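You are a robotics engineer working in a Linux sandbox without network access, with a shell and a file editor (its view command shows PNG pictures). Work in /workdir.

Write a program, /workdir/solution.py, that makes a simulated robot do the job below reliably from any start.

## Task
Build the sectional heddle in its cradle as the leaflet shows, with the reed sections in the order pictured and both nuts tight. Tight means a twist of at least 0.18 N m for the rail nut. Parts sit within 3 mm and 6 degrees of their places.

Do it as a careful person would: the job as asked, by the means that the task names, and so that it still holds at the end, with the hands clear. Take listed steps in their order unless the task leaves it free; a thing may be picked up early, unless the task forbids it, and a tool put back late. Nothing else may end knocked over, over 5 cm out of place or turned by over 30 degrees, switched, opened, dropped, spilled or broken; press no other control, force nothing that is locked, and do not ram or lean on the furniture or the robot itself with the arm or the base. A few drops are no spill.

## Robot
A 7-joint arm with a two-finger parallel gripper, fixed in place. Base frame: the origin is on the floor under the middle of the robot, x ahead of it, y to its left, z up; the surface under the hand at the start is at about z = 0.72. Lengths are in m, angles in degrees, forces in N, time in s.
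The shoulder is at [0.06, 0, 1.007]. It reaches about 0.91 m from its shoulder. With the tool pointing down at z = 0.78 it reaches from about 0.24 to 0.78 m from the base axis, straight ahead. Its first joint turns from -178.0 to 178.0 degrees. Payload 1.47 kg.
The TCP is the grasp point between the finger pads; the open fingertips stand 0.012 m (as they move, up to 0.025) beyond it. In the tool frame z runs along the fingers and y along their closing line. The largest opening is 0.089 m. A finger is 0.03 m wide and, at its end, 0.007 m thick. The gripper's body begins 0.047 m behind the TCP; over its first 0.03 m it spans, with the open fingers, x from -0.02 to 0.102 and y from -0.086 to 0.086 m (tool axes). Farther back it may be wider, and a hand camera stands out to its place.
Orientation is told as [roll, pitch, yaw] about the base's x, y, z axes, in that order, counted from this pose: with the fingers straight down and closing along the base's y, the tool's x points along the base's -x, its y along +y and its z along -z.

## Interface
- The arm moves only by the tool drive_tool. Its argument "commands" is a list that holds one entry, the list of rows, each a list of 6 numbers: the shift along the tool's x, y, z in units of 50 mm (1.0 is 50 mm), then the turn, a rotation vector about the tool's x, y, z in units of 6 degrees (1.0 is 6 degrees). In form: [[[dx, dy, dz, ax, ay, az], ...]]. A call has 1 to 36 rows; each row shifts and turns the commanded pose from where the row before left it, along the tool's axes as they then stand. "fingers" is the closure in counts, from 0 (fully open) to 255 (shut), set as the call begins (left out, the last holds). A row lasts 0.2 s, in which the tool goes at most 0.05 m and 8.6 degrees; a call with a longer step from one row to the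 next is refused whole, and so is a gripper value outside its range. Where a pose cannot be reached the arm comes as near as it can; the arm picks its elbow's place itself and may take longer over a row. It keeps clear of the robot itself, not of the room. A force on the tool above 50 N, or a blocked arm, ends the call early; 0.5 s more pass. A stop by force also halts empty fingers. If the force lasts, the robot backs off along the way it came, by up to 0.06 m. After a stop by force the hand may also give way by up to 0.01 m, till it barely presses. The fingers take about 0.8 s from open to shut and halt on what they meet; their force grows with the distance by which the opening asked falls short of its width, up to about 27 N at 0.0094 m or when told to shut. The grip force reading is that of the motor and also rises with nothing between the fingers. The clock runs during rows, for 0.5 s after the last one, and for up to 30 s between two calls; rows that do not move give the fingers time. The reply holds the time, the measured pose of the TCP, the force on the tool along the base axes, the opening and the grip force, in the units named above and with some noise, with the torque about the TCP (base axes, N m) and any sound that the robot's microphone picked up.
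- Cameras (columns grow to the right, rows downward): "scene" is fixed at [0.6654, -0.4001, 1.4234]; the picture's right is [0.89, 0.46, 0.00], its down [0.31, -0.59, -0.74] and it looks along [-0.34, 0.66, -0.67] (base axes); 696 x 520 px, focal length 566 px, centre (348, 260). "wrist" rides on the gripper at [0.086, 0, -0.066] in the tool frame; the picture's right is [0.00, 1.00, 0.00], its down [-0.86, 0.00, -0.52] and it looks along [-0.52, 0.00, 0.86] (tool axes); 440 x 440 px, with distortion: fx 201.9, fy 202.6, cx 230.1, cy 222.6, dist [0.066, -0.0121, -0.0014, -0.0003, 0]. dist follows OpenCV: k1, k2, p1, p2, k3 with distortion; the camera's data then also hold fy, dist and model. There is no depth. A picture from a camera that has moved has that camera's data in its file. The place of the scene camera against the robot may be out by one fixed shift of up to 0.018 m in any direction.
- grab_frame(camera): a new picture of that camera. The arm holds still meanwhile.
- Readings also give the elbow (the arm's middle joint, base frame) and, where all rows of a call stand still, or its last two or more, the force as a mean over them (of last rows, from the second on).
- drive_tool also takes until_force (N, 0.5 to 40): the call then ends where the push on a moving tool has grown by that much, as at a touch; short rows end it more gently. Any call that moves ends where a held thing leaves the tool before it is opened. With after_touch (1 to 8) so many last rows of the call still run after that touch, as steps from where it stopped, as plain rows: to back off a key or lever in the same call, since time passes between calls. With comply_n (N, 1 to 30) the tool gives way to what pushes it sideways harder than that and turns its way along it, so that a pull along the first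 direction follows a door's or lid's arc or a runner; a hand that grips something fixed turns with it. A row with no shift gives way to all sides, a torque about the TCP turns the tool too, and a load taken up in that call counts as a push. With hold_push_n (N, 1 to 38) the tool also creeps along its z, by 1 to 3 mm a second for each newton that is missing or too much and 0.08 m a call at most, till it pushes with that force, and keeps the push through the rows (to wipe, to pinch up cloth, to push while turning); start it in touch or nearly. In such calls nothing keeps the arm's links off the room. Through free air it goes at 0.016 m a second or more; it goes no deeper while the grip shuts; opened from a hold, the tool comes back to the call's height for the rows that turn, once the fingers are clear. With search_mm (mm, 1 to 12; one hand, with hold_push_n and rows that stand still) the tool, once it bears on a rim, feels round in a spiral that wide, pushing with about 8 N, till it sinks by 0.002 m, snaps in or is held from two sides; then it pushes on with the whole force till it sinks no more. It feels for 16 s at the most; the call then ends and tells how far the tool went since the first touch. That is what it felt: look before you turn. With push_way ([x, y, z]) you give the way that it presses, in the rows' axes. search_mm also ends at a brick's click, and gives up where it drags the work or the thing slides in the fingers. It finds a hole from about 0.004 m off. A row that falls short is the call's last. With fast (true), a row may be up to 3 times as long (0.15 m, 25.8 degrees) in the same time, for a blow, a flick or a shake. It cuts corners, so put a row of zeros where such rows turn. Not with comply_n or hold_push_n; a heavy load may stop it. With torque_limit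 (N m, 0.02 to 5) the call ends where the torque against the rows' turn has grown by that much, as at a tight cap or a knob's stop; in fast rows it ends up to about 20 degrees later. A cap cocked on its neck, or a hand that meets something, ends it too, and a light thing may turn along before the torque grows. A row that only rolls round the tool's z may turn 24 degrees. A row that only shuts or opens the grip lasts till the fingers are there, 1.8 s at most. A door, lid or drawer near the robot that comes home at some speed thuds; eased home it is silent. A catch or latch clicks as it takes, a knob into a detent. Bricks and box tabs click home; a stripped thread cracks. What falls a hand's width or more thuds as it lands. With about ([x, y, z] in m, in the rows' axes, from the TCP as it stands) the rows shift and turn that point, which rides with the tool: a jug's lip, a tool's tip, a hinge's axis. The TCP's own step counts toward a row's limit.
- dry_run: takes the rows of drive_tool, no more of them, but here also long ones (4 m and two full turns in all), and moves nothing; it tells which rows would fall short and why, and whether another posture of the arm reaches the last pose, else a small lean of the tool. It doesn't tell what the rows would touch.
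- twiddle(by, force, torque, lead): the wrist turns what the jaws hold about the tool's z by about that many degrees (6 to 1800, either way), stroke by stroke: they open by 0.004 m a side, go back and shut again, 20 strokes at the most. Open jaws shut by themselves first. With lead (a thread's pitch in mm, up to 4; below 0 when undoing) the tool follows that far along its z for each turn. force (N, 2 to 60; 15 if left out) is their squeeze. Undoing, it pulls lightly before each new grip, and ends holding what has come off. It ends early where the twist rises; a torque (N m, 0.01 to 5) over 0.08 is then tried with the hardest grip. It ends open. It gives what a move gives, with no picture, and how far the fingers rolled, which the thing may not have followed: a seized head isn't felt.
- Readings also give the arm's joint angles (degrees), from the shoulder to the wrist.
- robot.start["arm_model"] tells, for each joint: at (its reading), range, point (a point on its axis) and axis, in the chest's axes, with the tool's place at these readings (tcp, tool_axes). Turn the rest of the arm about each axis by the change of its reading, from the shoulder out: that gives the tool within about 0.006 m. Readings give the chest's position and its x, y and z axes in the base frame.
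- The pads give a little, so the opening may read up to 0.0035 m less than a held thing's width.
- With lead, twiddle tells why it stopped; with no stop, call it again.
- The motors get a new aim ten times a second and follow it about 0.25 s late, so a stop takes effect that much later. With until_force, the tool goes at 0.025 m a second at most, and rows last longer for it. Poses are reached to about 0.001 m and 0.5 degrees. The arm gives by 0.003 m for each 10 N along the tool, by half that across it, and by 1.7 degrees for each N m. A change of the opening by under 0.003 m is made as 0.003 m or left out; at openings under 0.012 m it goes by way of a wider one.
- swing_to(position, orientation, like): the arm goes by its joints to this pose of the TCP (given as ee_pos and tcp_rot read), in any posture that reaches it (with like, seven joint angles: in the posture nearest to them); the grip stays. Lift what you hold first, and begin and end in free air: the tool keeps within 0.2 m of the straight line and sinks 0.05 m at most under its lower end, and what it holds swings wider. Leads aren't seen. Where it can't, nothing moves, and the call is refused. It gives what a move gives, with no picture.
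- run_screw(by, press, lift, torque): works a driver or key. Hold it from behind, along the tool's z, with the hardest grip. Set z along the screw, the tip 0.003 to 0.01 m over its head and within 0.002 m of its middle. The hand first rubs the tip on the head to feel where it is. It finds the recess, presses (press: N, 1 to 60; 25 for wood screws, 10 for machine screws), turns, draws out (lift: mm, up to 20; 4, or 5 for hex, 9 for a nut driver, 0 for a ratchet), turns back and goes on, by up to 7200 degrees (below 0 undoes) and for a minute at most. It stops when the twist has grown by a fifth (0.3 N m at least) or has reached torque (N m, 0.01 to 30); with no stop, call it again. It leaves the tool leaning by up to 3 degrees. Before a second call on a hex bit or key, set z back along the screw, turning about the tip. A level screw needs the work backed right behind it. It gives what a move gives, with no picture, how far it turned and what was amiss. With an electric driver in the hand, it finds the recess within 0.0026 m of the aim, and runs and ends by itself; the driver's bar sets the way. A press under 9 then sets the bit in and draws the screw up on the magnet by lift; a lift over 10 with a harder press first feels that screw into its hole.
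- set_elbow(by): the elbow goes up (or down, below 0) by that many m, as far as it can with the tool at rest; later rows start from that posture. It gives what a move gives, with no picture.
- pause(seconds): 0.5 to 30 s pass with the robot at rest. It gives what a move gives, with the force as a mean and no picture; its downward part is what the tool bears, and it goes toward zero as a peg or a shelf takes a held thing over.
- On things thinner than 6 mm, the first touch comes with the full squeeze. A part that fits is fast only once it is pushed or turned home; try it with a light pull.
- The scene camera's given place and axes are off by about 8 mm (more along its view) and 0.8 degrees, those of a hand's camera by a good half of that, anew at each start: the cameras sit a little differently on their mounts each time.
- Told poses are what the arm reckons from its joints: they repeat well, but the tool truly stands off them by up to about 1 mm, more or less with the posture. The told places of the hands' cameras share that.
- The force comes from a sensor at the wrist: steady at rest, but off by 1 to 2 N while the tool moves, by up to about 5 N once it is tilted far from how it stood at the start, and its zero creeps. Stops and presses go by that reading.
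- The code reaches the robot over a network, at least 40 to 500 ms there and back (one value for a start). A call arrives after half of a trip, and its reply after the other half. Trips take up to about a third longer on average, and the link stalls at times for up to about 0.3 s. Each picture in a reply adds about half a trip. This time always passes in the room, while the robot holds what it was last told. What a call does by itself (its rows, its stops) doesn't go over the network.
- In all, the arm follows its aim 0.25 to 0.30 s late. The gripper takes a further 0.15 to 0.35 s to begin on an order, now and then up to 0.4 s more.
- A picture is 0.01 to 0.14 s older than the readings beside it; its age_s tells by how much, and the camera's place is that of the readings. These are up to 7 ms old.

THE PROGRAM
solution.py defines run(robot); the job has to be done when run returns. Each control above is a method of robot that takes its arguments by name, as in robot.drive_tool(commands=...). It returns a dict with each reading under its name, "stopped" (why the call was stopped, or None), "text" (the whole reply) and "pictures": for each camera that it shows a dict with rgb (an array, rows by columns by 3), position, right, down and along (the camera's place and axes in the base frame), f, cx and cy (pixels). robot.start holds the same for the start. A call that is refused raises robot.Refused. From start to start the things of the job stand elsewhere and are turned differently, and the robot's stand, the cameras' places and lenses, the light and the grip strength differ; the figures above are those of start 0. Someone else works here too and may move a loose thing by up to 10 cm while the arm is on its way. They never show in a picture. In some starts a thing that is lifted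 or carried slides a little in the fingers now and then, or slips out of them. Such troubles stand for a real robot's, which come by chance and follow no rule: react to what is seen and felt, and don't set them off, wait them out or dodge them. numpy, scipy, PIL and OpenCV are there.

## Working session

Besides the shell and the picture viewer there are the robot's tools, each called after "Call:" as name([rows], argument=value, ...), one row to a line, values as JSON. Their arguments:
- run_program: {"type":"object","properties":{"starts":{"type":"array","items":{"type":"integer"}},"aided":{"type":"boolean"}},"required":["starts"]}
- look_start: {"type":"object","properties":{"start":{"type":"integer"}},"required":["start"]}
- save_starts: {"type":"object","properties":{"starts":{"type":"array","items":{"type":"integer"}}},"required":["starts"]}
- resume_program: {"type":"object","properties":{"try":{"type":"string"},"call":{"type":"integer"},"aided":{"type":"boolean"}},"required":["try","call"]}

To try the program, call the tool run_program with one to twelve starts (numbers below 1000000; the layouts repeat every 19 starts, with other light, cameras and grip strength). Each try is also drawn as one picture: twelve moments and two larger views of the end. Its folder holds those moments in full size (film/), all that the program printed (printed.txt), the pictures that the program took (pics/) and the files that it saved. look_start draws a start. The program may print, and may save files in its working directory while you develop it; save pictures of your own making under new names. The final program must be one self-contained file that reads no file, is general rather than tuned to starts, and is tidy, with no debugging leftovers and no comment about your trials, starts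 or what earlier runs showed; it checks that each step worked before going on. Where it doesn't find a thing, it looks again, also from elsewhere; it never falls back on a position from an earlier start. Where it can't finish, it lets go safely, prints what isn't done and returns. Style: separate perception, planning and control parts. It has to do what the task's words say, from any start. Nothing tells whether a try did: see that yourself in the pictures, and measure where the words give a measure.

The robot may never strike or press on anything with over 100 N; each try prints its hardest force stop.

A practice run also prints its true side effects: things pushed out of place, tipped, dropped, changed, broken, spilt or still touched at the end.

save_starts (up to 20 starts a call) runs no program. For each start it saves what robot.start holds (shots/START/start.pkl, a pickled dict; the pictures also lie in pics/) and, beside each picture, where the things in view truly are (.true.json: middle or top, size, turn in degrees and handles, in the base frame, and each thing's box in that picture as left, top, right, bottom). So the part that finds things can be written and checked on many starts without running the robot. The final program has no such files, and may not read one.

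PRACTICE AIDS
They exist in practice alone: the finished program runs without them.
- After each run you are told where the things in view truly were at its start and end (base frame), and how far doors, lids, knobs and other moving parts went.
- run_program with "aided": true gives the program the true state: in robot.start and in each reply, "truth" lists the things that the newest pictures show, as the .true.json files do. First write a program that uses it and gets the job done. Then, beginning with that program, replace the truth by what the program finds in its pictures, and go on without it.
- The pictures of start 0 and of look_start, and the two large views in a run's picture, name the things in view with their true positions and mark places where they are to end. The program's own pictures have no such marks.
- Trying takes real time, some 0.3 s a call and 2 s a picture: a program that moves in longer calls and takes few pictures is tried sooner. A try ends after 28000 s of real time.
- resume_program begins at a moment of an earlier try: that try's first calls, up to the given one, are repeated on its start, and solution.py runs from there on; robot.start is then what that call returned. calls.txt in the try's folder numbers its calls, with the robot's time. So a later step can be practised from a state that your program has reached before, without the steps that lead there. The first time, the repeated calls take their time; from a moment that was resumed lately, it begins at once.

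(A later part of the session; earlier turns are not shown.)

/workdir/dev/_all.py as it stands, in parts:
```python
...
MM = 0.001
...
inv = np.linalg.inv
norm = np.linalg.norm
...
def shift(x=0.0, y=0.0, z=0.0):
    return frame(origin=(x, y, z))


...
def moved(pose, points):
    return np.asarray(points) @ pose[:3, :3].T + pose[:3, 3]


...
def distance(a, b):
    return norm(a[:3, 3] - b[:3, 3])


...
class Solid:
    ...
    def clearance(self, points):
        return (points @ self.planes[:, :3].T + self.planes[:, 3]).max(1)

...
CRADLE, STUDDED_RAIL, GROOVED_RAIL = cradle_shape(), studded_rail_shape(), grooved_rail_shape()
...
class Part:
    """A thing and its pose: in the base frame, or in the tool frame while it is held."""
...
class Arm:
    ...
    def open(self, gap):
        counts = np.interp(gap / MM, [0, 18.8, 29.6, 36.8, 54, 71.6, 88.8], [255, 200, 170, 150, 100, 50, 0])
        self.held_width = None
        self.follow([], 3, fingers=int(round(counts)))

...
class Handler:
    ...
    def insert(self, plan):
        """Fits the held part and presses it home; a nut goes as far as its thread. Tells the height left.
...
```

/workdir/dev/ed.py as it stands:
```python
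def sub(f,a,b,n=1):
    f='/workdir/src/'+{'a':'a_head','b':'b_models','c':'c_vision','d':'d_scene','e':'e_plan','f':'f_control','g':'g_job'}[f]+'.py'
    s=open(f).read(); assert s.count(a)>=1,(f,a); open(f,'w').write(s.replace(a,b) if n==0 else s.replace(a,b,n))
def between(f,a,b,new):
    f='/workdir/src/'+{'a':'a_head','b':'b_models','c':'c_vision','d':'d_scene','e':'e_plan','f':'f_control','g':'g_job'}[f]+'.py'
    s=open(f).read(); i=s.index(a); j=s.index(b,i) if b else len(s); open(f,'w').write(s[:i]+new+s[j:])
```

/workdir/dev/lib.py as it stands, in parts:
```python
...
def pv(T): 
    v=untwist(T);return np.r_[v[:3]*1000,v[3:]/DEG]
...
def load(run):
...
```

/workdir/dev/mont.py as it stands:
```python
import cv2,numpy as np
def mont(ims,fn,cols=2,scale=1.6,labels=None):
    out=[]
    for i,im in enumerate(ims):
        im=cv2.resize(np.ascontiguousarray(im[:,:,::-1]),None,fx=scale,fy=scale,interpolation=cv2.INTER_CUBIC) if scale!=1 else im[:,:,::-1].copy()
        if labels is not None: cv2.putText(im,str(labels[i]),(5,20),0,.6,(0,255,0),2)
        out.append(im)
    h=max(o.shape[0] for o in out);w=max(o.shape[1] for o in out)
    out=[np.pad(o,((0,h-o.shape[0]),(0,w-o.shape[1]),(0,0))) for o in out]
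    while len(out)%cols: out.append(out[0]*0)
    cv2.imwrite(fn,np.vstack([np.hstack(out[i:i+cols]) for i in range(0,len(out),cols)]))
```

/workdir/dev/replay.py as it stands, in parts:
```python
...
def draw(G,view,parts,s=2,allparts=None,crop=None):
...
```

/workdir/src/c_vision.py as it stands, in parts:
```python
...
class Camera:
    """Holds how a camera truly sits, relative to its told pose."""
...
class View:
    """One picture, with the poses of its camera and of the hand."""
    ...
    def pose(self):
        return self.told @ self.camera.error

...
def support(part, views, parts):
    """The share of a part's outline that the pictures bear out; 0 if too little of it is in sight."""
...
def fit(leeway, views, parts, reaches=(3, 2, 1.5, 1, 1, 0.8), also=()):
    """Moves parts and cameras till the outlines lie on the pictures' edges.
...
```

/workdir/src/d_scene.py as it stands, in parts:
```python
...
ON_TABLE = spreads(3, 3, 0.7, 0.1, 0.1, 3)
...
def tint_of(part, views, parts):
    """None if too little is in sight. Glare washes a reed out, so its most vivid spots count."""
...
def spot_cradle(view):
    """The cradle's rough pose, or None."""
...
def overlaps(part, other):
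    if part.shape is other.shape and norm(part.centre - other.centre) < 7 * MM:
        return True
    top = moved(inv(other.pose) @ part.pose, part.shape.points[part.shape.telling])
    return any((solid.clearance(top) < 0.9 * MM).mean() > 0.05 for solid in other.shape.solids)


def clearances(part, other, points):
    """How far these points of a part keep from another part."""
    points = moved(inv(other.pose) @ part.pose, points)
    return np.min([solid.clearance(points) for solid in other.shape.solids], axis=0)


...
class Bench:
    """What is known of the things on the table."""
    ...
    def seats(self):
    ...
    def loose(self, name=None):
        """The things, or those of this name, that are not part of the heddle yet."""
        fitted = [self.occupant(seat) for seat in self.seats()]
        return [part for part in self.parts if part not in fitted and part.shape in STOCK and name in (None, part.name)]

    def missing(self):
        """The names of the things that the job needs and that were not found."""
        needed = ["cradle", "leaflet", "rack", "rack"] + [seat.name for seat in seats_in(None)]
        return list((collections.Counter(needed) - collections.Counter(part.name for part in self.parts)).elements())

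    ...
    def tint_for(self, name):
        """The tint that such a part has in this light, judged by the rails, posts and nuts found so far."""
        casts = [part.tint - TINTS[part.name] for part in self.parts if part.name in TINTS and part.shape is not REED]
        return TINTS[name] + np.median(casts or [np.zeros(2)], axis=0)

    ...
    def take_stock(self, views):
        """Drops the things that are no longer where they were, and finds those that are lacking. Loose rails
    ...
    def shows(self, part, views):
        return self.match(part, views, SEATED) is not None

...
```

```bash
cd /workdir/dev && cat > t_entry.py <<'E'
import pickle,sys,numpy as np,re
from scipy.spatial.transform import Rotation as R
np.set_printoptions(precision=2,suppress=True,linewidth=200,sign=' ',floatmode='fixed')
def rot(r): return R.from_euler('xyz',r['tcp_rot'],degrees=True).as_matrix()@np.diag([-1,1,-1.])
for run in sys.argv[1:]:
    L=pickle.load(open(f'/workdir/runs/{run}/log.pkl','rb'));D=[(i,k,r) for i,(n,k,r) in enumerate(L) if n=='drive_tool' and isinstance(r,dict)]
    for a in range(1,len(D)-1):
        i,k,r=D[a];p=D[a-1][2]
        if k.get('until_force')==5 and abs(r['finger_gap']-.026)<.002 and len(k['commands'][0])==4 and .88<r['ee_pos'][2]<.905 and abs(p['wrist_force'][2])>.6:
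            M=rot(p);dT=M.T@(np.array(r['ft_torque'])-p['ft_torque']);dF=M.T@(np.array(r['wrist_force'])-p['wrist_force']);dr=R.from_matrix(M.T@rot(r)).as_rotvec(degrees=True)
            print(run[:3]+run[9:].ljust(3),i,'T' if r['stopped'] else ' ','dT',dT,'dF',dF,'dr',dr[1:],'Fz0',p['wrist_force'][2],'then',[(D[b][1]['until_force'],round(D[b][2]['ee_pos'][2]*1000,1)) for b in range(a+1,a+4) if D[b][1].get('until_force',0)>5] or 'retry')
E
python3 t_entry.py $(cd ../runs; ls -d 035* 023* 022* 015* | while read r; do [ -f $r/log.pkl ] && echo $r; done)
```

```text
01520  263   dT [-0.02 -0.04 -0.01] dF [ 0.14 -0.56  0.20] dr [-0.10  0.00] Fz0 -0.8 then [(6, 860.9)]
01520  353 T dT [-0.04 -0.04 -0.00] dF [-0.30 -0.63  1.99] dr [-0.10  0.00] Fz0 3.8 then retry
01520  359 T dT [ 0.02  0.03 -0.02] dF [ 0.06 -0.85  1.81] dr [-0.00 -0.10] Fz0 3.0 then retry
01520  365 T dT [ 0.00 -0.06 -0.01] dF [-0.90 -0.28  1.06] dr [-0.10  0.00] Fz0 2.5 then retry
01520  377 T dT [ 0.04 -0.05 -0.01] dF [-0.31 -0.35  2.19] dr [ 0.10  0.10] Fz0 4.0 then retry
01520  391 T dT [-0.02 -0.04 -0.00] dF [-0.42  0.64  4.18] dr [-0.00  0.10] Fz0 5.1 then retry
01520  397 T dT [-0.03  0.03  0.01] dF [-0.02  0.22  1.80] dr [ 0.00  0.00] Fz0 3.1 then retry
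01520  411 T dT [ 0.07  0.06  0.00] dF [ 0.75 -0.13  4.74] dr [ 0.10 -0.00] Fz0 5.7 then retry
01520  423 T dT [-0.06  0.03  0.01] dF [ 1.39 -1.04  4.68] dr [-0.00  0.00] Fz0 5.7 then retry
01520  431 T dT [ 0.00 -0.06 -0.00] dF [-0.47 -0.50  2.18] dr [-0.00  0.00] Fz0 3.9 then retry
01520  441 T dT [ 0.03  0.01 -0.01] dF [ 0.14 -0.27  2.81] dr [ 0.00  0.00] Fz0 4.1 then retry
01520  449 T dT [ 0.02 -0.04 -0.01] dF [-1.35 -0.42  1.43] dr [-0.20  0.00] Fz0 2.9 then retry
01520  457 T dT [-0.08  0.04 -0.00] dF [ 0.96  0.43  3.45] dr [ 0.10 -0.00] Fz0 4.4 then retry
01522  353   dT [ 0.02 -0.02  0.02] dF [ 0.10  0.20  0.00] dr [ 0.00  0.00] Fz0 -1.6 then [(6, 860.7)]
01522  409 T dT [-0.05 -0.02  0.01] dF [ 0.21 -0.50  0.40] dr [ 0.00 -0.00] Fz0 -1.2 then retry
01522  415   dT [ 0.01 -0.09 -0.00] dF [-0.55 -0.20  2.51] dr [-0.20  0.00] Fz0 -1.2 then [(6, 886.4)]
01522  446   dT [-0.01  0.01  0.01] dF [-0.25  0.20 -0.89] dr [-0.00  0.00] Fz0 -1.1 then [(6, 885.2)]
01527  318   dT [ 0.01  0.00 -0.00] dF [ 0.20  0.10 -0.20] dr [ 0.10  0.00] Fz0 -0.8 then [(6, 860.7)]
01532  288   dT [ 0.05  0.01 -0.01] dF [-0.14  0.42  0.10] dr [ 0.00  0.00] Fz0 -1.0 then [(6, 861.8)]
01533  282   dT [ 0.04  0.05 -0.03] dF [-0.28  0.28 -0.00] dr [ 0.00  0.00] Fz0 -0.9 then [(6, 861.5)]
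01534  260   dT [-0.02 -0.08  0.04] dF [ 0.35 -0.35 -0.10] dr [-0.10  0.10] Fz0 -0.8 then [(6, 861.2)]
01535  290   dT [-0.04  0.04  0.00] dF [-0.28 -0.28 -0.10] dr [ 0.00  0.00] Fz0 -0.9 then [(6, 860.7)]
02220  266   dT [ 0.03 -0.09 -0.03] dF [ 0.42 -0.14  0.00] dr [-0.00 -0.10] Fz0 -1.0 then [(6, 860.1)]
02225  269   dT [-0.03 -0.13  0.07] dF [ 0.20 -0.50 -1.00] dr [-0.20  0.20] Fz0 -0.8 then [(6, 860.3)]
02227  302   dT [ 0.02  0.02  0.05] dF [-0.10 -0.10 -0.30] dr [-0.00  0.10] Fz0 -0.9 then [(6, 860.8)]
02230  354   dT [ 0.04 -0.07 -0.09] dF [ 0.22  0.64  0.10] dr [-0.00  0.20] Fz0 -0.9 then [(6, 861.2)]
02230  625 T dT [ 0.06 -0.00 -0.01] dF [ 0.26  0.28 -0.51] dr [ 0.00  0.00] Fz0 -0.7 then retry
02230  629 T dT [-0.05 -0.01 -0.01] dF [ 0.12 -0.14 -0.51] dr [ 0.00  0.00] Fz0 -0.8 then retry
02230  635 T dT [-0.03  0.04 -0.01] dF [-0.38  0.07 -0.58] dr [ 0.00  0.00] Fz0 -0.8 then retry
02230  647 T dT [ 0.02 -0.02 -0.01] dF [ 0.05  0.07 -0.50] dr [ 0.00  0.00] Fz0 -0.8 then retry
02230  661 T dT [ 0.01 -0.01 -0.00] dF [ 0.18  0.21 -0.71] dr [ 0.00  0.00] Fz0 -0.8 then retry
02230  667 T dT [-0.01  0.04  0.00] dF [-0.25 -0.36 -0.69] dr [ 0.00  0.00] Fz0 -0.8 then retry
02230  673 T dT [ 0.01  0.01 -0.00] dF [-0.18 -0.14 -0.79] dr [ 0.00  0.00] Fz0 -0.9 then retry
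02230  679 T dT [ 0.01 -0.05  0.02] dF [ 0.18 -0.21 -0.71] dr [ 0.00  0.00] Fz0 -0.8 then retry
02230  693   dT [ 0.11 -0.06 -0.02] dF [ 1.33 -0.16 -4.47] dr [ 0.10 -0.10] Fz0 -0.7 then [(6, 888.7)]
02232  311   dT [-0.08 -0.02  0.03] dF [ 0.07 -0.21  0.10] dr [-0.00  0.10] Fz0 -1.3 then [(6, 860.8)]
02234  292   dT [-0.01  0.06 -0.01] dF [-0.42 -0.00 -0.20] dr [-0.10 -0.00] Fz0 -0.8 then [(6, 861.7)]
02235  282   dT [-0.00  0.03  0.01] dF [-0.14 -0.00  0.10] dr [ 0.00  0.00] Fz0 -0.8 then [(6, 860.6)]
02338  284   dT [ 0.04 -0.08 -0.01] dF [ 0.64  0.07 -0.10] dr [ 0.00  0.00] Fz0 -1.3 then [(6, 862.0)]
02339  290   dT [-0.01  0.04 -0.03] dF [-0.21  0.21  0.30] dr [-0.00 -0.10] Fz0 -0.9 then [(6, 860.9)]
02340  302   dT [-0.02 -0.37 -0.05] dF [ 0.51  0.07 -2.00] dr [-0.70 -0.10] Fz0 -1.5 then retry
02340  316   dT [-0.01  0.04 -0.00] dF [-0.29  0.14  0.10] dr [ 0.00  0.00] Fz0 -1.7 then [(6, 860.7)]
02340  337 T dT [ 0.01  0.01 -0.02] dF [-0.02 -0.43 -0.70] dr [ 0.10 -0.00] Fz0 -0.8 then [(6, 886.9)]
02341  440 T dT [ 0.05  0.01 -0.00] dF [-0.21 -0.40 -0.29] dr [ 0.00 -0.10] Fz0 0.8 then [(6, 887.1)]
02342  271   dT [-0.05 -0.02 -0.03] dF [ 0.21 -0.21 -0.10] dr [ 0.00 -0.00] Fz0 -1.1 then [(6, 860.6)]
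02343  309   dT [-0.00  0.03 -0.04] dF [-0.07  0.21  0.20] dr [ 0.00 -0.10] Fz0 -0.8 then [(6, 860.7)]
02345  257   dT [-0.01  0.04 -0.00] dF [-0.14 -0.14  0.20] dr [ 0.00  0.00] Fz0 -1.2 then [(6, 862.2)]
02345  280 T dT [ 0.01  0.04  0.01] dF [-0.45 -0.71 -0.48] dr [ 0.00  0.00] Fz0 -0.7 then [(6, 885.8)]
02347  266   dT [ 0.01 -0.04  0.06] dF [ 0.35 -0.21 -0.20] dr [ 0.00  0.10] Fz0 -1.5 then [(6, 861.6)]
02347  326   dT [ 0.14 -0.01  0.00] dF [-0.17 -1.11 -3.20] dr [-0.00  0.10] Fz0 -0.8 then [(6, 887.7)]
02350  295   dT [ 0.04  0.02  0.00] dF [ 0.00  0.20  0.20] dr [ 0.00  0.00] Fz0 -1.5 then [(6, 860.9)]
02350  324   dT [-0.08  0.02  0.01] dF [ 0.87  0.70 -2.55] dr [ 0.00 -0.00] Fz0 -0.8 then [(6, 885.7)]
02350  370 T dT [ 0.00 -0.06  0.00] dF [ 2.70 -0.29 -0.11] dr [ 0.10 -0.00] Fz0 -1.2 then retry
02350  376 T dT [ 0.03 -0.03 -0.00] dF [ 0.20 -0.00 -0.30] dr [ 0.00  0.00] Fz0 -1.4 then retry
02350  382 T dT [ 0.04 -0.01 -0.00] dF [ 0.10  0.20  0.10] dr [ 0.00  0.00] Fz0 -1.1 then retry
02350  390   dT [ 0.07 -0.02  0.02] dF [-0.10 -0.40  0.00] dr [ 0.00  0.00] Fz0 -1.3 then [(6, 885.6)]
02352  302   dT [ 0.00 -0.03 -0.02] dF [ 0.28 -0.00 -0.10] dr [ 0.00  0.00] Fz0 -0.8 then [(6, 861.3)]
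02352  362   dT [ 0.07 -0.08 -0.02] dF [-0.12 -0.23 -1.80] dr [-0.10  0.00] Fz0 -0.8 then [(6, 886.0)]
02355  298   dT [ 0.00  0.04 -0.01] dF [-0.42  0.00 -0.10] dr [ 0.00 -0.00] Fz0 -1.2 then [(6, 860.5)]
02355  360   dT [ 0.06 -0.01  0.01] dF [-1.23 -0.07 -0.54] dr [ 0.00  0.00] Fz0 -0.7 then [(6, 886.1)]
02356  256   dT [ 0.00  0.01  0.01] dF [-0.21  0.07  0.20] dr [-0.00 -0.00] Fz0 -0.8 then [(6, 860.2)]
03559  350   dT [ 0.01  0.02 -0.08] dF [-0.42  0.00 -0.20] dr [-0.10 -0.10] Fz0 -1.8 then [(6, 862.9)]
03559  371 T dT [-0.07 -0.13  0.00] dF [ 0.81 -0.86 -0.83] dr [ 0.00  0.00] Fz0 -1.1 then retry
03559  375 T dT [ 0.03  0.06 -0.00] dF [-0.27  0.06 -1.19] dr [ 0.00  0.00] Fz0 -1.6 then retry
03559  383 T dT [ 0.03 -0.04 -0.00] dF [ 0.30  0.06 -1.12] dr [ 0.00  0.00] Fz0 -1.3 then retry
03559  389 T dT [ 0.06  0.01 -0.00] dF [-0.32 -0.01 -0.69] dr [ 0.10 -0.00] Fz0 -0.9 then [(6, 890.4)]
03559  448   dT [-0.03 -0.01 -0.03] dF [-2.69 -0.13 -0.15] dr [-0.10  0.00] Fz0 -1.2 then [(6, 887.9)]
03563  272   dT [ 0.02 -0.01 -0.03] dF [ 0.00 -0.30  0.10] dr [ 0.00 -0.10] Fz0 -1.7 then [(6, 861.0)]
03563  293   dT [ 0.00 -0.03  0.01] dF [-2.60  0.90  0.13] dr [-0.10 -0.10] Fz0 -1.0 then [(6, 885.4)]
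03563  342   dT [-0.01  0.01 -0.01] dF [-0.09  0.60  0.10] dr [-0.00 -0.00] Fz0 -1.2 then [(6, 886.0)]
03565  271   dT [ 0.01  0.06 -0.09] dF [-0.19  0.50  0.50] dr [ 0.40  0.30] Fz0 -1.0 then [(6, 859.8)]
03568  276   dT [-0.01  0.07 -0.04] dF [ 0.57  0.14 -0.00] dr [ 0.00 -0.10] Fz0 -1.2 then [(6, 862.1), (12, 861.9), (20, 861.9)]
03568  330   dT [ 0.01 -0.03 -0.01] dF [ 0.14  0.14 -0.10] dr [ 0.10 -0.00] Fz0 -1.2 then [(6, 860.6), (12, 860.5), (20, 860.5)]
03568  388   dT [ 0.02  0.02  0.00] dF [-0.07  0.21 -0.00] dr [-0.00  0.00] Fz0 -1.2 then [(6, 861.6)]
03569  290   dT [ 0.02 -0.43  0.04] dF [ 0.70  0.01 -2.60] dr [-0.80 -0.00] Fz0 -1.6 then retry
03569  304   dT [ 0.01 -0.02  0.08] dF [ 0.10 -0.30 -0.30] dr [-0.00  0.20] Fz0 -1.8 then [(6, 861.8)]
03570  271   dT [ 0.04 -0.01  0.06] dF [ 0.00  0.00  0.70] dr [ 0.10  0.10] Fz0 -0.7 then [(6, 860.4)]
03572  274   dT [-0.01  0.07  0.01] dF [-0.49 -0.07  0.00] dr [ 0.00 -0.00] Fz0 -1.0 then [(6, 861.0)]
03573  275   dT [-0.04  0.01 -0.01] dF [-0.21 -0.35  0.00] dr [ 0.00  0.00] Fz0 -1.2 then [(6, 860.9)]
03575  289   dT [ 0.05 -0.39 -0.03] dF [ 0.78  0.48 -1.80] dr [-0.70 -0.09] Fz0 -0.8 then [(6, 878.1), (12, 878.1), (20, 876.0)]
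03575  648   dT [-0.01 -0.01 -0.01] dF [ 0.07 -0.07  0.00] dr [ 0.00  0.00] Fz0 -4.2 then [(6, 864.1)]
```

```bash
cd /workdir/dev && cat > t_pics2.py <<'E'
import sys,glob,cv2,numpy as np
rows=[]
for a in sys.argv[1:]:
    run,skip,n=a.split(',');F=sorted(glob.glob(f'/workdir/runs/{run}/pics/*wrist.png'));F=F[len(F)-int(skip)-int(n):len(F)-int(skip)];ims=[]
    for f in F:
        im=cv2.resize(cv2.imread(f),(330,330),interpolation=cv2.INTER_AREA);cv2.putText(im,run[9:]+' '+f[-13:-10],(5,20),0,.6,(0,0,255),2);ims.append(im)
    rows.append(np.hstack(ims))
cv2.imwrite('/workdir/v/v.png',np.vstack(rows))
E
python3 t_pics2.py 035_start58,24,5 035_start62,12,5 035_start67,12,5
```

```text
(no output)
```

View /workdir/v/v.png

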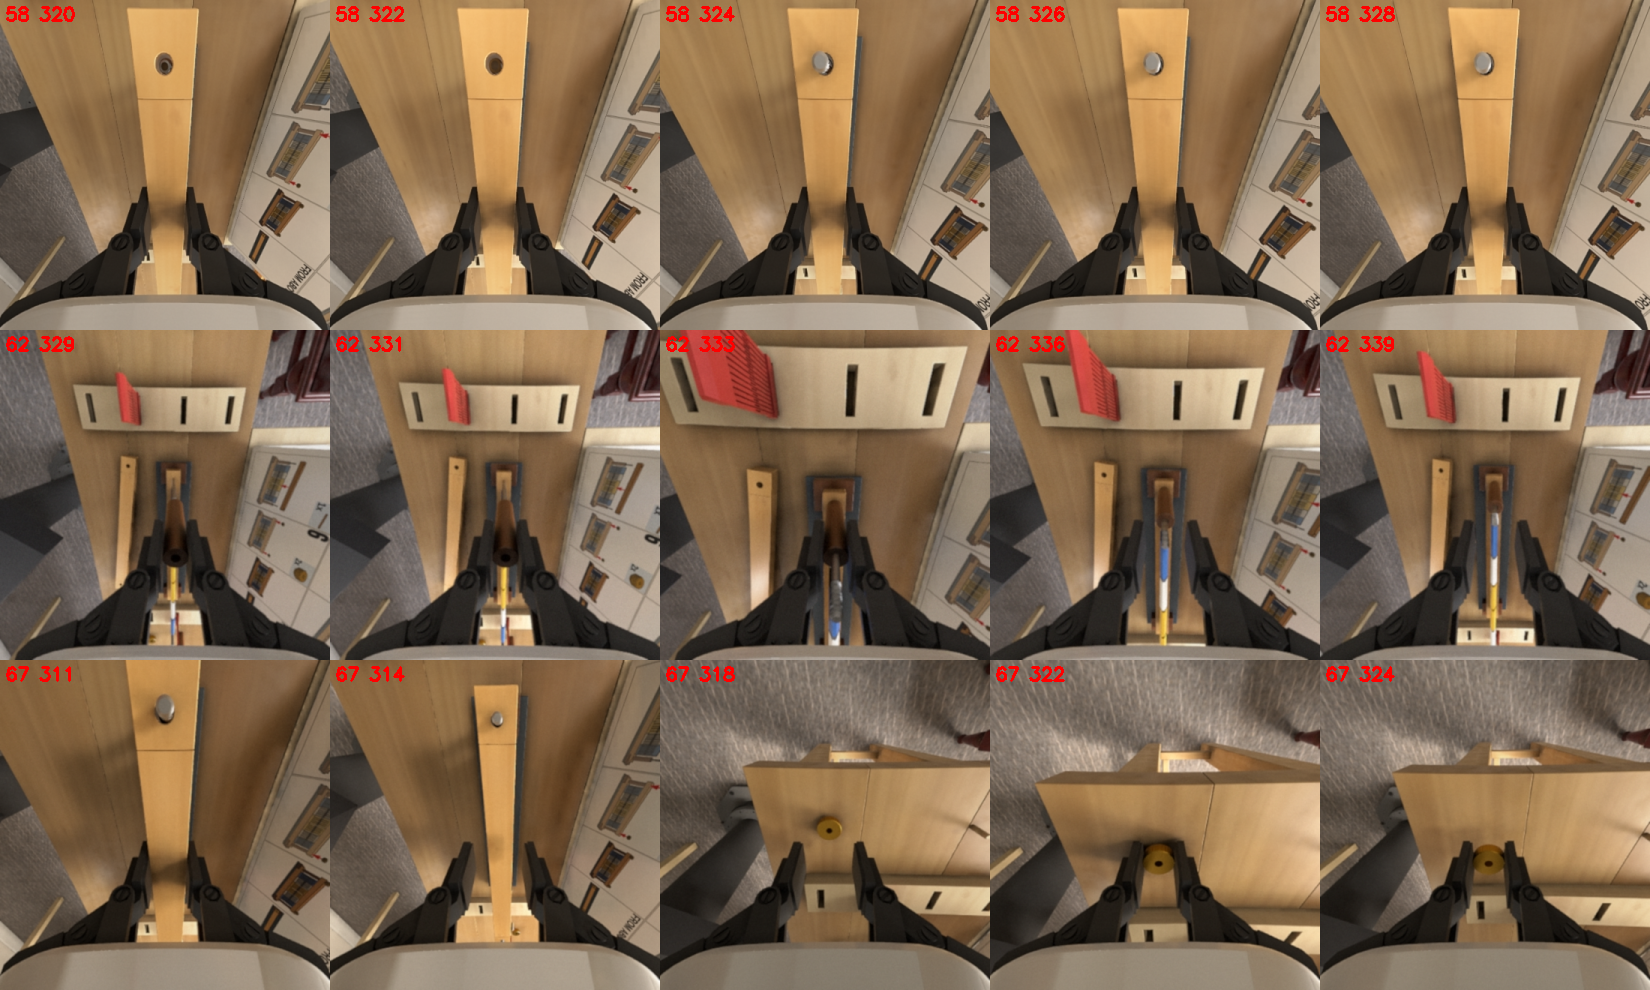

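```bash
cd /workdir/dev && cat ../runs/035_start58/pics/395_wrist.json; echo; cat > t_frompics.py <<'E'
from lib import *
import io,contextlib
def views_of(run,cam):
    V=[]
    for f in sorted(glob.glob(f'/workdir/runs/{run}/pics/*wrist.png'))[1:]:
        d=json.load(open(f[:-3]+'json'));d['rgb']=cv2.imread(f)[...,::-1].copy();V.append((f,d))
    return V
def mk(V,cam,gap): return [View(d,cam,gap) for f,d in V]
def stock(b): return [(p.name,*(moved(inv(b.origin),p.pose[:3,3])/MM).round().astype(int).tolist(),round(float(getattr(p,'share',0)),2)) for p in b.parts]
def prepared(run,nseated):
    cam=Camera(True);V=views_of(run,cam)
    d=json.load(open(f'/workdir/runs/{run}/pics/000_scene.json'));d['rgb']=cv2.imread(f'/workdir/runs/{run}/pics/000_scene.png')[...,::-1].copy()
    b=Bench(spot_cradle(View(d,Camera(False),.088,shift(0,0,2))))
    with contextlib.redirect_stdout(io.StringIO()): b.take_stock(mk(V[:12],cam,.088))
    print(stock(b))
    for k in range(nseated):
        s=b.seats()[k];p=min(b.loose(s.name),key=lambda p:distance(p.pose,s.pose));p.pose=s.pose
    return cam,V,b
if __name__=='__main__':
    run,n=sys.argv[1],int(sys.argv[2]);cam,V,b=prepared(run,n)
    s=b.seats()[n];p=min(b.loose(s.name),key=lambda p:distance(p.pose,s.pose));b.parts.remove(p)
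    views=mk(V[-12:],cam,.038);pickle.dump((views,[(p.name,p.pose,p.tint) for p in b.parts],b.origin),open(f'/workdir/dev/C_{run}.pkl','wb'))
    t=Part(s.name,s.shape,s.pose);print('at seat',support(t,views,b.parts));fit({t:ON_TABLE},views,b.parts,reaches=(2.5,1.5,1));print('fitted',support(t,views,b.parts),pv(inv(s.pose)@t.pose),tint_of(t,views,b.parts),[o.name for o in b.parts if overlaps(t,o)],b.tint_for(s.name))
    Bench.search_fallen=lambda *a:None
    b.take_stock(views);print(b.missing(),stock(b))
E
ls ../runs/035_start58/pics | head -5; python3 t_frompics.py 035_start58 9; python3 t_frompics.py 035_start62 8
```

```text
{"position": [0.2304, 0.6758, 0.996], "right": [0.7092, -0.7051, 0.0028], "down": [-0.6026, -0.604, 0.5217], "along": [-0.3661, -0.3716, -0.8532], "f": 201.9, "cx": 230.1, "cy": 222.6, "fy": 202.6, "dist": [0.066, -0.0121, -0.0014, -0.0003, 0], "model": "radial", "age_s": 0.104}
000_scene.json
000_scene.png
000_wrist.json
000_wrist.png
007_wrist.json
[('cradle', 0, 0, 1, 0.86), ('studded rail', -23, 90, 1, 0.94), ('grooved rail', 39, -121, 0, 0.92), ('leaflet', 0, 143, 0, 0.0), ('white reed', -265, 90, 4, 0.74), ('red reed', 265, 15, 3, 0.72), ('blue reed', -265, 14, 3, 0.69), ('yellow reed', 265, -60, 3, 0.67), ('rack', 265, -23, 1, 0.79), ('rack', -265, -22, 0, 0.78), ('post', -370, 30, 1, 0.98), ('post', 369, 30, 1, 0.93), ('nut', 416, -123, 0, 0.9), ('nut', -381, -80, 0, 0.83), ('white reed', 265, 90, 4, 0.69), ('blue reed', 265, -135, 3, 0.67), ('red reed', -265, -60, 2, 0.62), ('yellow reed', -265, -135, 3, 0.61)]
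at seat 0.8159955864601032
fitted 0.8829017659588485 [-0.28  0.07  0.06 -0.06 -0.07  0.01] [10.07 43.65] ['studded rail'] [12.88 47.04]
   confirm cradle 0.67 [ 0.04 -0.04 -0.01  0.01 -0.02 -0.  ] 
   confirm red reed 0.66 [-0.07 -0.24  0.   -0.    0.   -0.51] 
   confirm rack 0.83 [ 0.02  0.53 -0.04 -0.01  0.   -0.01] 
   confirm rack 0.89 [ 0.22  0.1  -0.02  0.    0.01 -0.11] 
   confirm nut 0.96 [ 0.06 -0.12  0.   -0.    0.   -0.  ] 
   confirm nut 0.94 [-0.16  0.03  0.    0.   -0.    0.  ] 
   confirm red reed 0.61 [ 0.09 -0.14  0.02  0.02 -0.    0.52] 
   confirm red reed 0.61 [ 0.08 -0.16  0.02  0.02 -0.01  0.59] wide
['grooved rail'] [('cradle', 0, 0, 0, 0.86), ('studded rail', 0, 0, 8, 0.94), ('leaflet', 0, 143, 0, 0.0), ('white reed', -69, 0, 19, 0.74), ('red reed', 265, 15, 2, 0.72), ('blue reed', -115, 0, 19, 0.69), ('yellow reed', 23, 0, 19, 0.67), ('rack', 265, -22, 0, 0.79), ('rack', -265, -22, 0, 0.78), ('post', -154, 0, 34, 0.98), ('post', 154, 0, 34, 0.93), ('nut', 416, -123, -1, 0.9), ('nut', -381, -80, -1, 0.83), ('white reed', 69, 0, 19, 0.69), ('blue reed', 115, 0, 19, 0.67), ('red reed', -265, -60, 2, 0.62), ('yellow reed', -23, 0, 19, 0.61)]
[('cradle', 0, 0, 0, 0.82), ('studded rail', 0, 105, 0, 0.85), ('grooved rail', -23, -109, 1, 0.91), ('leaflet', 0, 144, 0, 0.0), ('rack', 265, -22, 0, 0.7), ('rack', -265, -22, 0, 0.61), ('post', -370, 30, -1, 0.83), ('post', 369, 30, 0, 0.76), ('nut', -101, 63, 0, 0.84), ('nut', 387, -64, 0, 0.83), ('yellow reed', 265, -60, 3, 0.71), ('blue reed', 264, -135, 3, 0.68), ('red reed', 265, 15, 2, 0.68), ('white reed', 265, 90, 3, 0.62), ('white reed', -265, 90, 3, 0.61), ('blue reed', -265, 15, 2, 0.6), ('yellow reed', -265, -135, 3, 0.56), ('red reed', -265, -60, 2, 0.55)]
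at seat 0.10809138228333232
fitted 0.15539935114028067 [-1.22  0.22  0.3   0.    0.01 -0.  ] [12.3  33.84] ['studded rail'] [28.31 45.98]
   confirm cradle 0.74 [-0.05 -0.07  0.01 -0.   -0.01  0.01] 
   confirm rack 0.81 [-0.04 -0.24  0.   -0.01 -0.01  0.02] 
   confirm rack 0.83 [ 0.01 -0.34 -0.01 -0.01  0.01 -0.02] 
   confirm nut 0.0 [ 0.23 -0.08 -0.    0.    0.   -0.  ] 
   confirm nut 0.0 [ 0.2  -5.67 -0.    0.    0.    0.  ] wide
   confirm nut 0.76 [-0.15 -0.02 -0.    0.    0.   -0.  ] 
   confirm red reed 0.58 [-0.06 -0.21 -0.   -0.   -0.    0.53] 
   confirm red reed 0.58 [-0.03 -0.24 -0.   -0.   -0.    0.52] wide
   confirm red reed 0.54 [-0.3   0.    0.01 -0.    0.    0.03] 
   confirm red reed 0.54 [-0.43 -0.03  0.   -0.    0.    0.09] wide
[] [('cradle', 0, 0, 0, 0.82), ('studded rail', 0, 0, 8, 0.85), ('leaflet', 0, 144, 0, 0.0), ('rack', 265, -23, 0, 0.7), ('rack', -265, -22, 0, 0.61), ('post', -154, 0, 34, 0.83), ('nut', 387, -64, 0, 0.83), ('yellow reed', 23, 0, 19, 0.71), ('blue reed', 115, 0, 19, 0.68), ('red reed', 265, 15, 2, 0.68), ('white reed', 69, 0, 19, 0.62), ('white reed', -69, 0, 19, 0.61), ('blue reed', -115, 0, 19, 0.6), ('yellow reed', -23, 0, 19, 0.56), ('red reed', -265, -60, 2, 0.55), ('grooved rail', -23, -109, 0, 0.89), ('post', 370, 30, 0, 0.73), ('nut', 181, -100, 0, 0.82)]
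```

```bash
cd /workdir/dev && python3 - <<'E'
from ed import *
between('d','def overlaps(part, other):','def clearances(','''def overlaps(part, other):
    """Whether a part's top edges lie in or on another part, other than round a stud."""
    if part.shape is other.shape and norm(part.centre - other.centre) < 7 * MM:
        return True
    top = moved(inv(other.pose) @ part.pose, part.shape.points[part.shape.telling])
    solids = other.shape.solids[:-2] if other.shape is STUDDED_RAIL else other.shape.solids
    return any((solid.clearance(top) < 0.9 * MM).mean() > 0.05 for solid in solids)


''')
E
python3 t_frompics.py 035_start58 9 | grep -v confirm | cut -c1-150; python3 t_frompics.py 035_start62 7 | grep -v confirm | cut -c1-150; cat > /tmp/t62.py <<'E'
import sys;sys.path.insert(0,'/workdir/dev')
from t_frompics import *
cam,V,b=prepared('035_start62',7);s=b.seats()[7];p=min(b.loose('post'),key=lambda p:distance(p.pose,s.pose));b.parts.remove(p);p.pose=s.pose;ims=[]
for v in mk(V[-14:-12],cam,.032):
    b.shows(p,[v]);ims.append(draw(v,[p],6,b.parts+[p],(160,150,280,290)))
cv2.imwrite('/workdir/v/v.png',np.hstack(ims)[...,::-1])
E
python3 /tmp/t62.py | tail -4; grep -h "shows" ../runs/035*/out.txt ../runs/023*/out.txt | awk '{n=$2; for(i=2;i<=NF;i++) if ($i ~ /^[01]\.[0-9]+$/) {print n, $i; break}}' | sort -k1,1 -k2,2n | awk '{a[$1]=a[$1]" "$2; c[$1]++} END{for(k in a) print k, c[k], substr(a[k],1,120)}'
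```

```text
[('cradle', 0, 0, 1, 0.86), ('studded rail', -23, 90, 1, 0.94), ('grooved rail', 39, -121, 0, 0.92), ('leaflet', 0, 143, 0, 0.0), ('white reed', -265,
at seat 0.8159955864601032
fitted 0.8829017659588485 [-0.28  0.07  0.06 -0.06 -0.07  0.01] [10.07 43.65] [] [12.88 47.04]
[] [('cradle', 0, 0, 0, 0.86), ('studded rail', 0, 0, 8, 0.94), ('leaflet', 0, 143, 0, 0.0), ('white reed', -69, 0, 19, 0.74), ('red reed', 265, 15, 2
[('cradle', 0, 0, 0, 0.82), ('studded rail', 0, 105, 0, 0.85), ('grooved rail', -23, -109, 1, 0.91), ('leaflet', 0, 144, 0, 0.0), ('rack', 265, -22, 0
at seat 0.5767363990284817
fitted 0.6713943789187373 [-0.09  0.5   0.19  0.07 -0.04  0.02] [27.84 47.49] [] [28.46 46.67]
[] [('cradle', 0, 0, 0, 0.82), ('studded rail', 0, 0, 8, 0.85), ('leaflet', 0, 144, 0, 0.0), ('rack', 265, -23, 0, 0.7), ('rack', -265, -22, 0, 0.61),
[('cradle', 0, 0, 0, 0.82), ('studded rail', 0, 105, 0, 0.85), ('grooved rail', -23, -109, 1, 0.91), ('leaflet', 0, 144, 0, 0.0), ('rack', 265, -22, 0, 0.7), ('rack', -265, -22, 0, 0.61), ('post', -370, 30, -1, 0.83), ('post', 369, 30, 0, 0.76), ('nut', -101, 63, 0, 0.84), ('nut', 387, -64, 0, 0.83), ('yellow reed', 265, -60, 3, 0.71), ('blue reed', 264, -135, 3, 0.68), ('red reed', 265, 15, 2, 0.68), ('white reed', 265, 90, 3, 0.62), ('white reed', -265, 90, 3, 0.61), ('blue reed', -265, 15, 2, 0.6), ('yellow reed', -265, -135, 3, 0.56), ('red reed', -265, -60, 2, 0.55)]
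   shows post 0.71 [-0.3   0.63  0.   -0.48 -0.13 -0.  ] 
   shows post 0.63 [ 0.19  0.47  0.01 -0.27  0.04 -0.  ] 
   shows post 0.65 [-0.47  0.58 -0.02 -0.49 -0.17 -0.  ] wide
nut 92  0.53 0.58 0.7 0.72 0.76 0.76 0.78 0.78 0.79 0.79 0.8 0.8 0.8 0.8 0.8 0.81 0.81 0.82 0.82 0.83 0.84 0.84 0.84 0.84 0.84 
yellow 113  0.34 0.4 0.41 0.43 0.43 0.43 0.45 0.45 0.45 0.45 0.46 0.47 0.47 0.48 0.48 0.48 0.49 0.49 0.5 0.5 0.5 0.51 0.51 0.52 0.5
white 119  0.25 0.34 0.34 0.34 0.35 0.36 0.36 0.37 0.38 0.4 0.41 0.41 0.42 0.44 0.44 0.46 0.47 0.47 0.47 0.48 0.48 0.48 0.49 0.49 
grooved 44  0.16 0.16 0.17 0.36 0.82 0.85 0.9 0.9 0.9 0.91 0.92 0.92 0.93 0.94 0.94 0.94 0.94 0.95 0.96 0.96 0.96 0.96 0.96 0.96 0.
studded 40  0.65 0.7 0.72 0.74 0.74 0.74 0.75 0.77 0.78 0.8 0.81 0.82 0.82 0.84 0.84 0.85 0.85 0.86 0.86 0.87 0.87 0.87 0.88 0.9 0.
post 88  0.47 0.47 0.55 0.57 0.6 0.6 0.61 0.63 0.66 0.67 0.69 0.7 0.71 0.71 0.71 0.71 0.72 0.73 0.73 0.74 0.74 0.75 0.75 0.76 0.
blue 127  0.22 0.28 0.35 0.36 0.43 0.43 0.43 0.43 0.43 0.45 0.45 0.47 0.48 0.49 0.5 0.5 0.51 0.51 0.51 0.52 0.53 0.53 0.54 0.54 0
```

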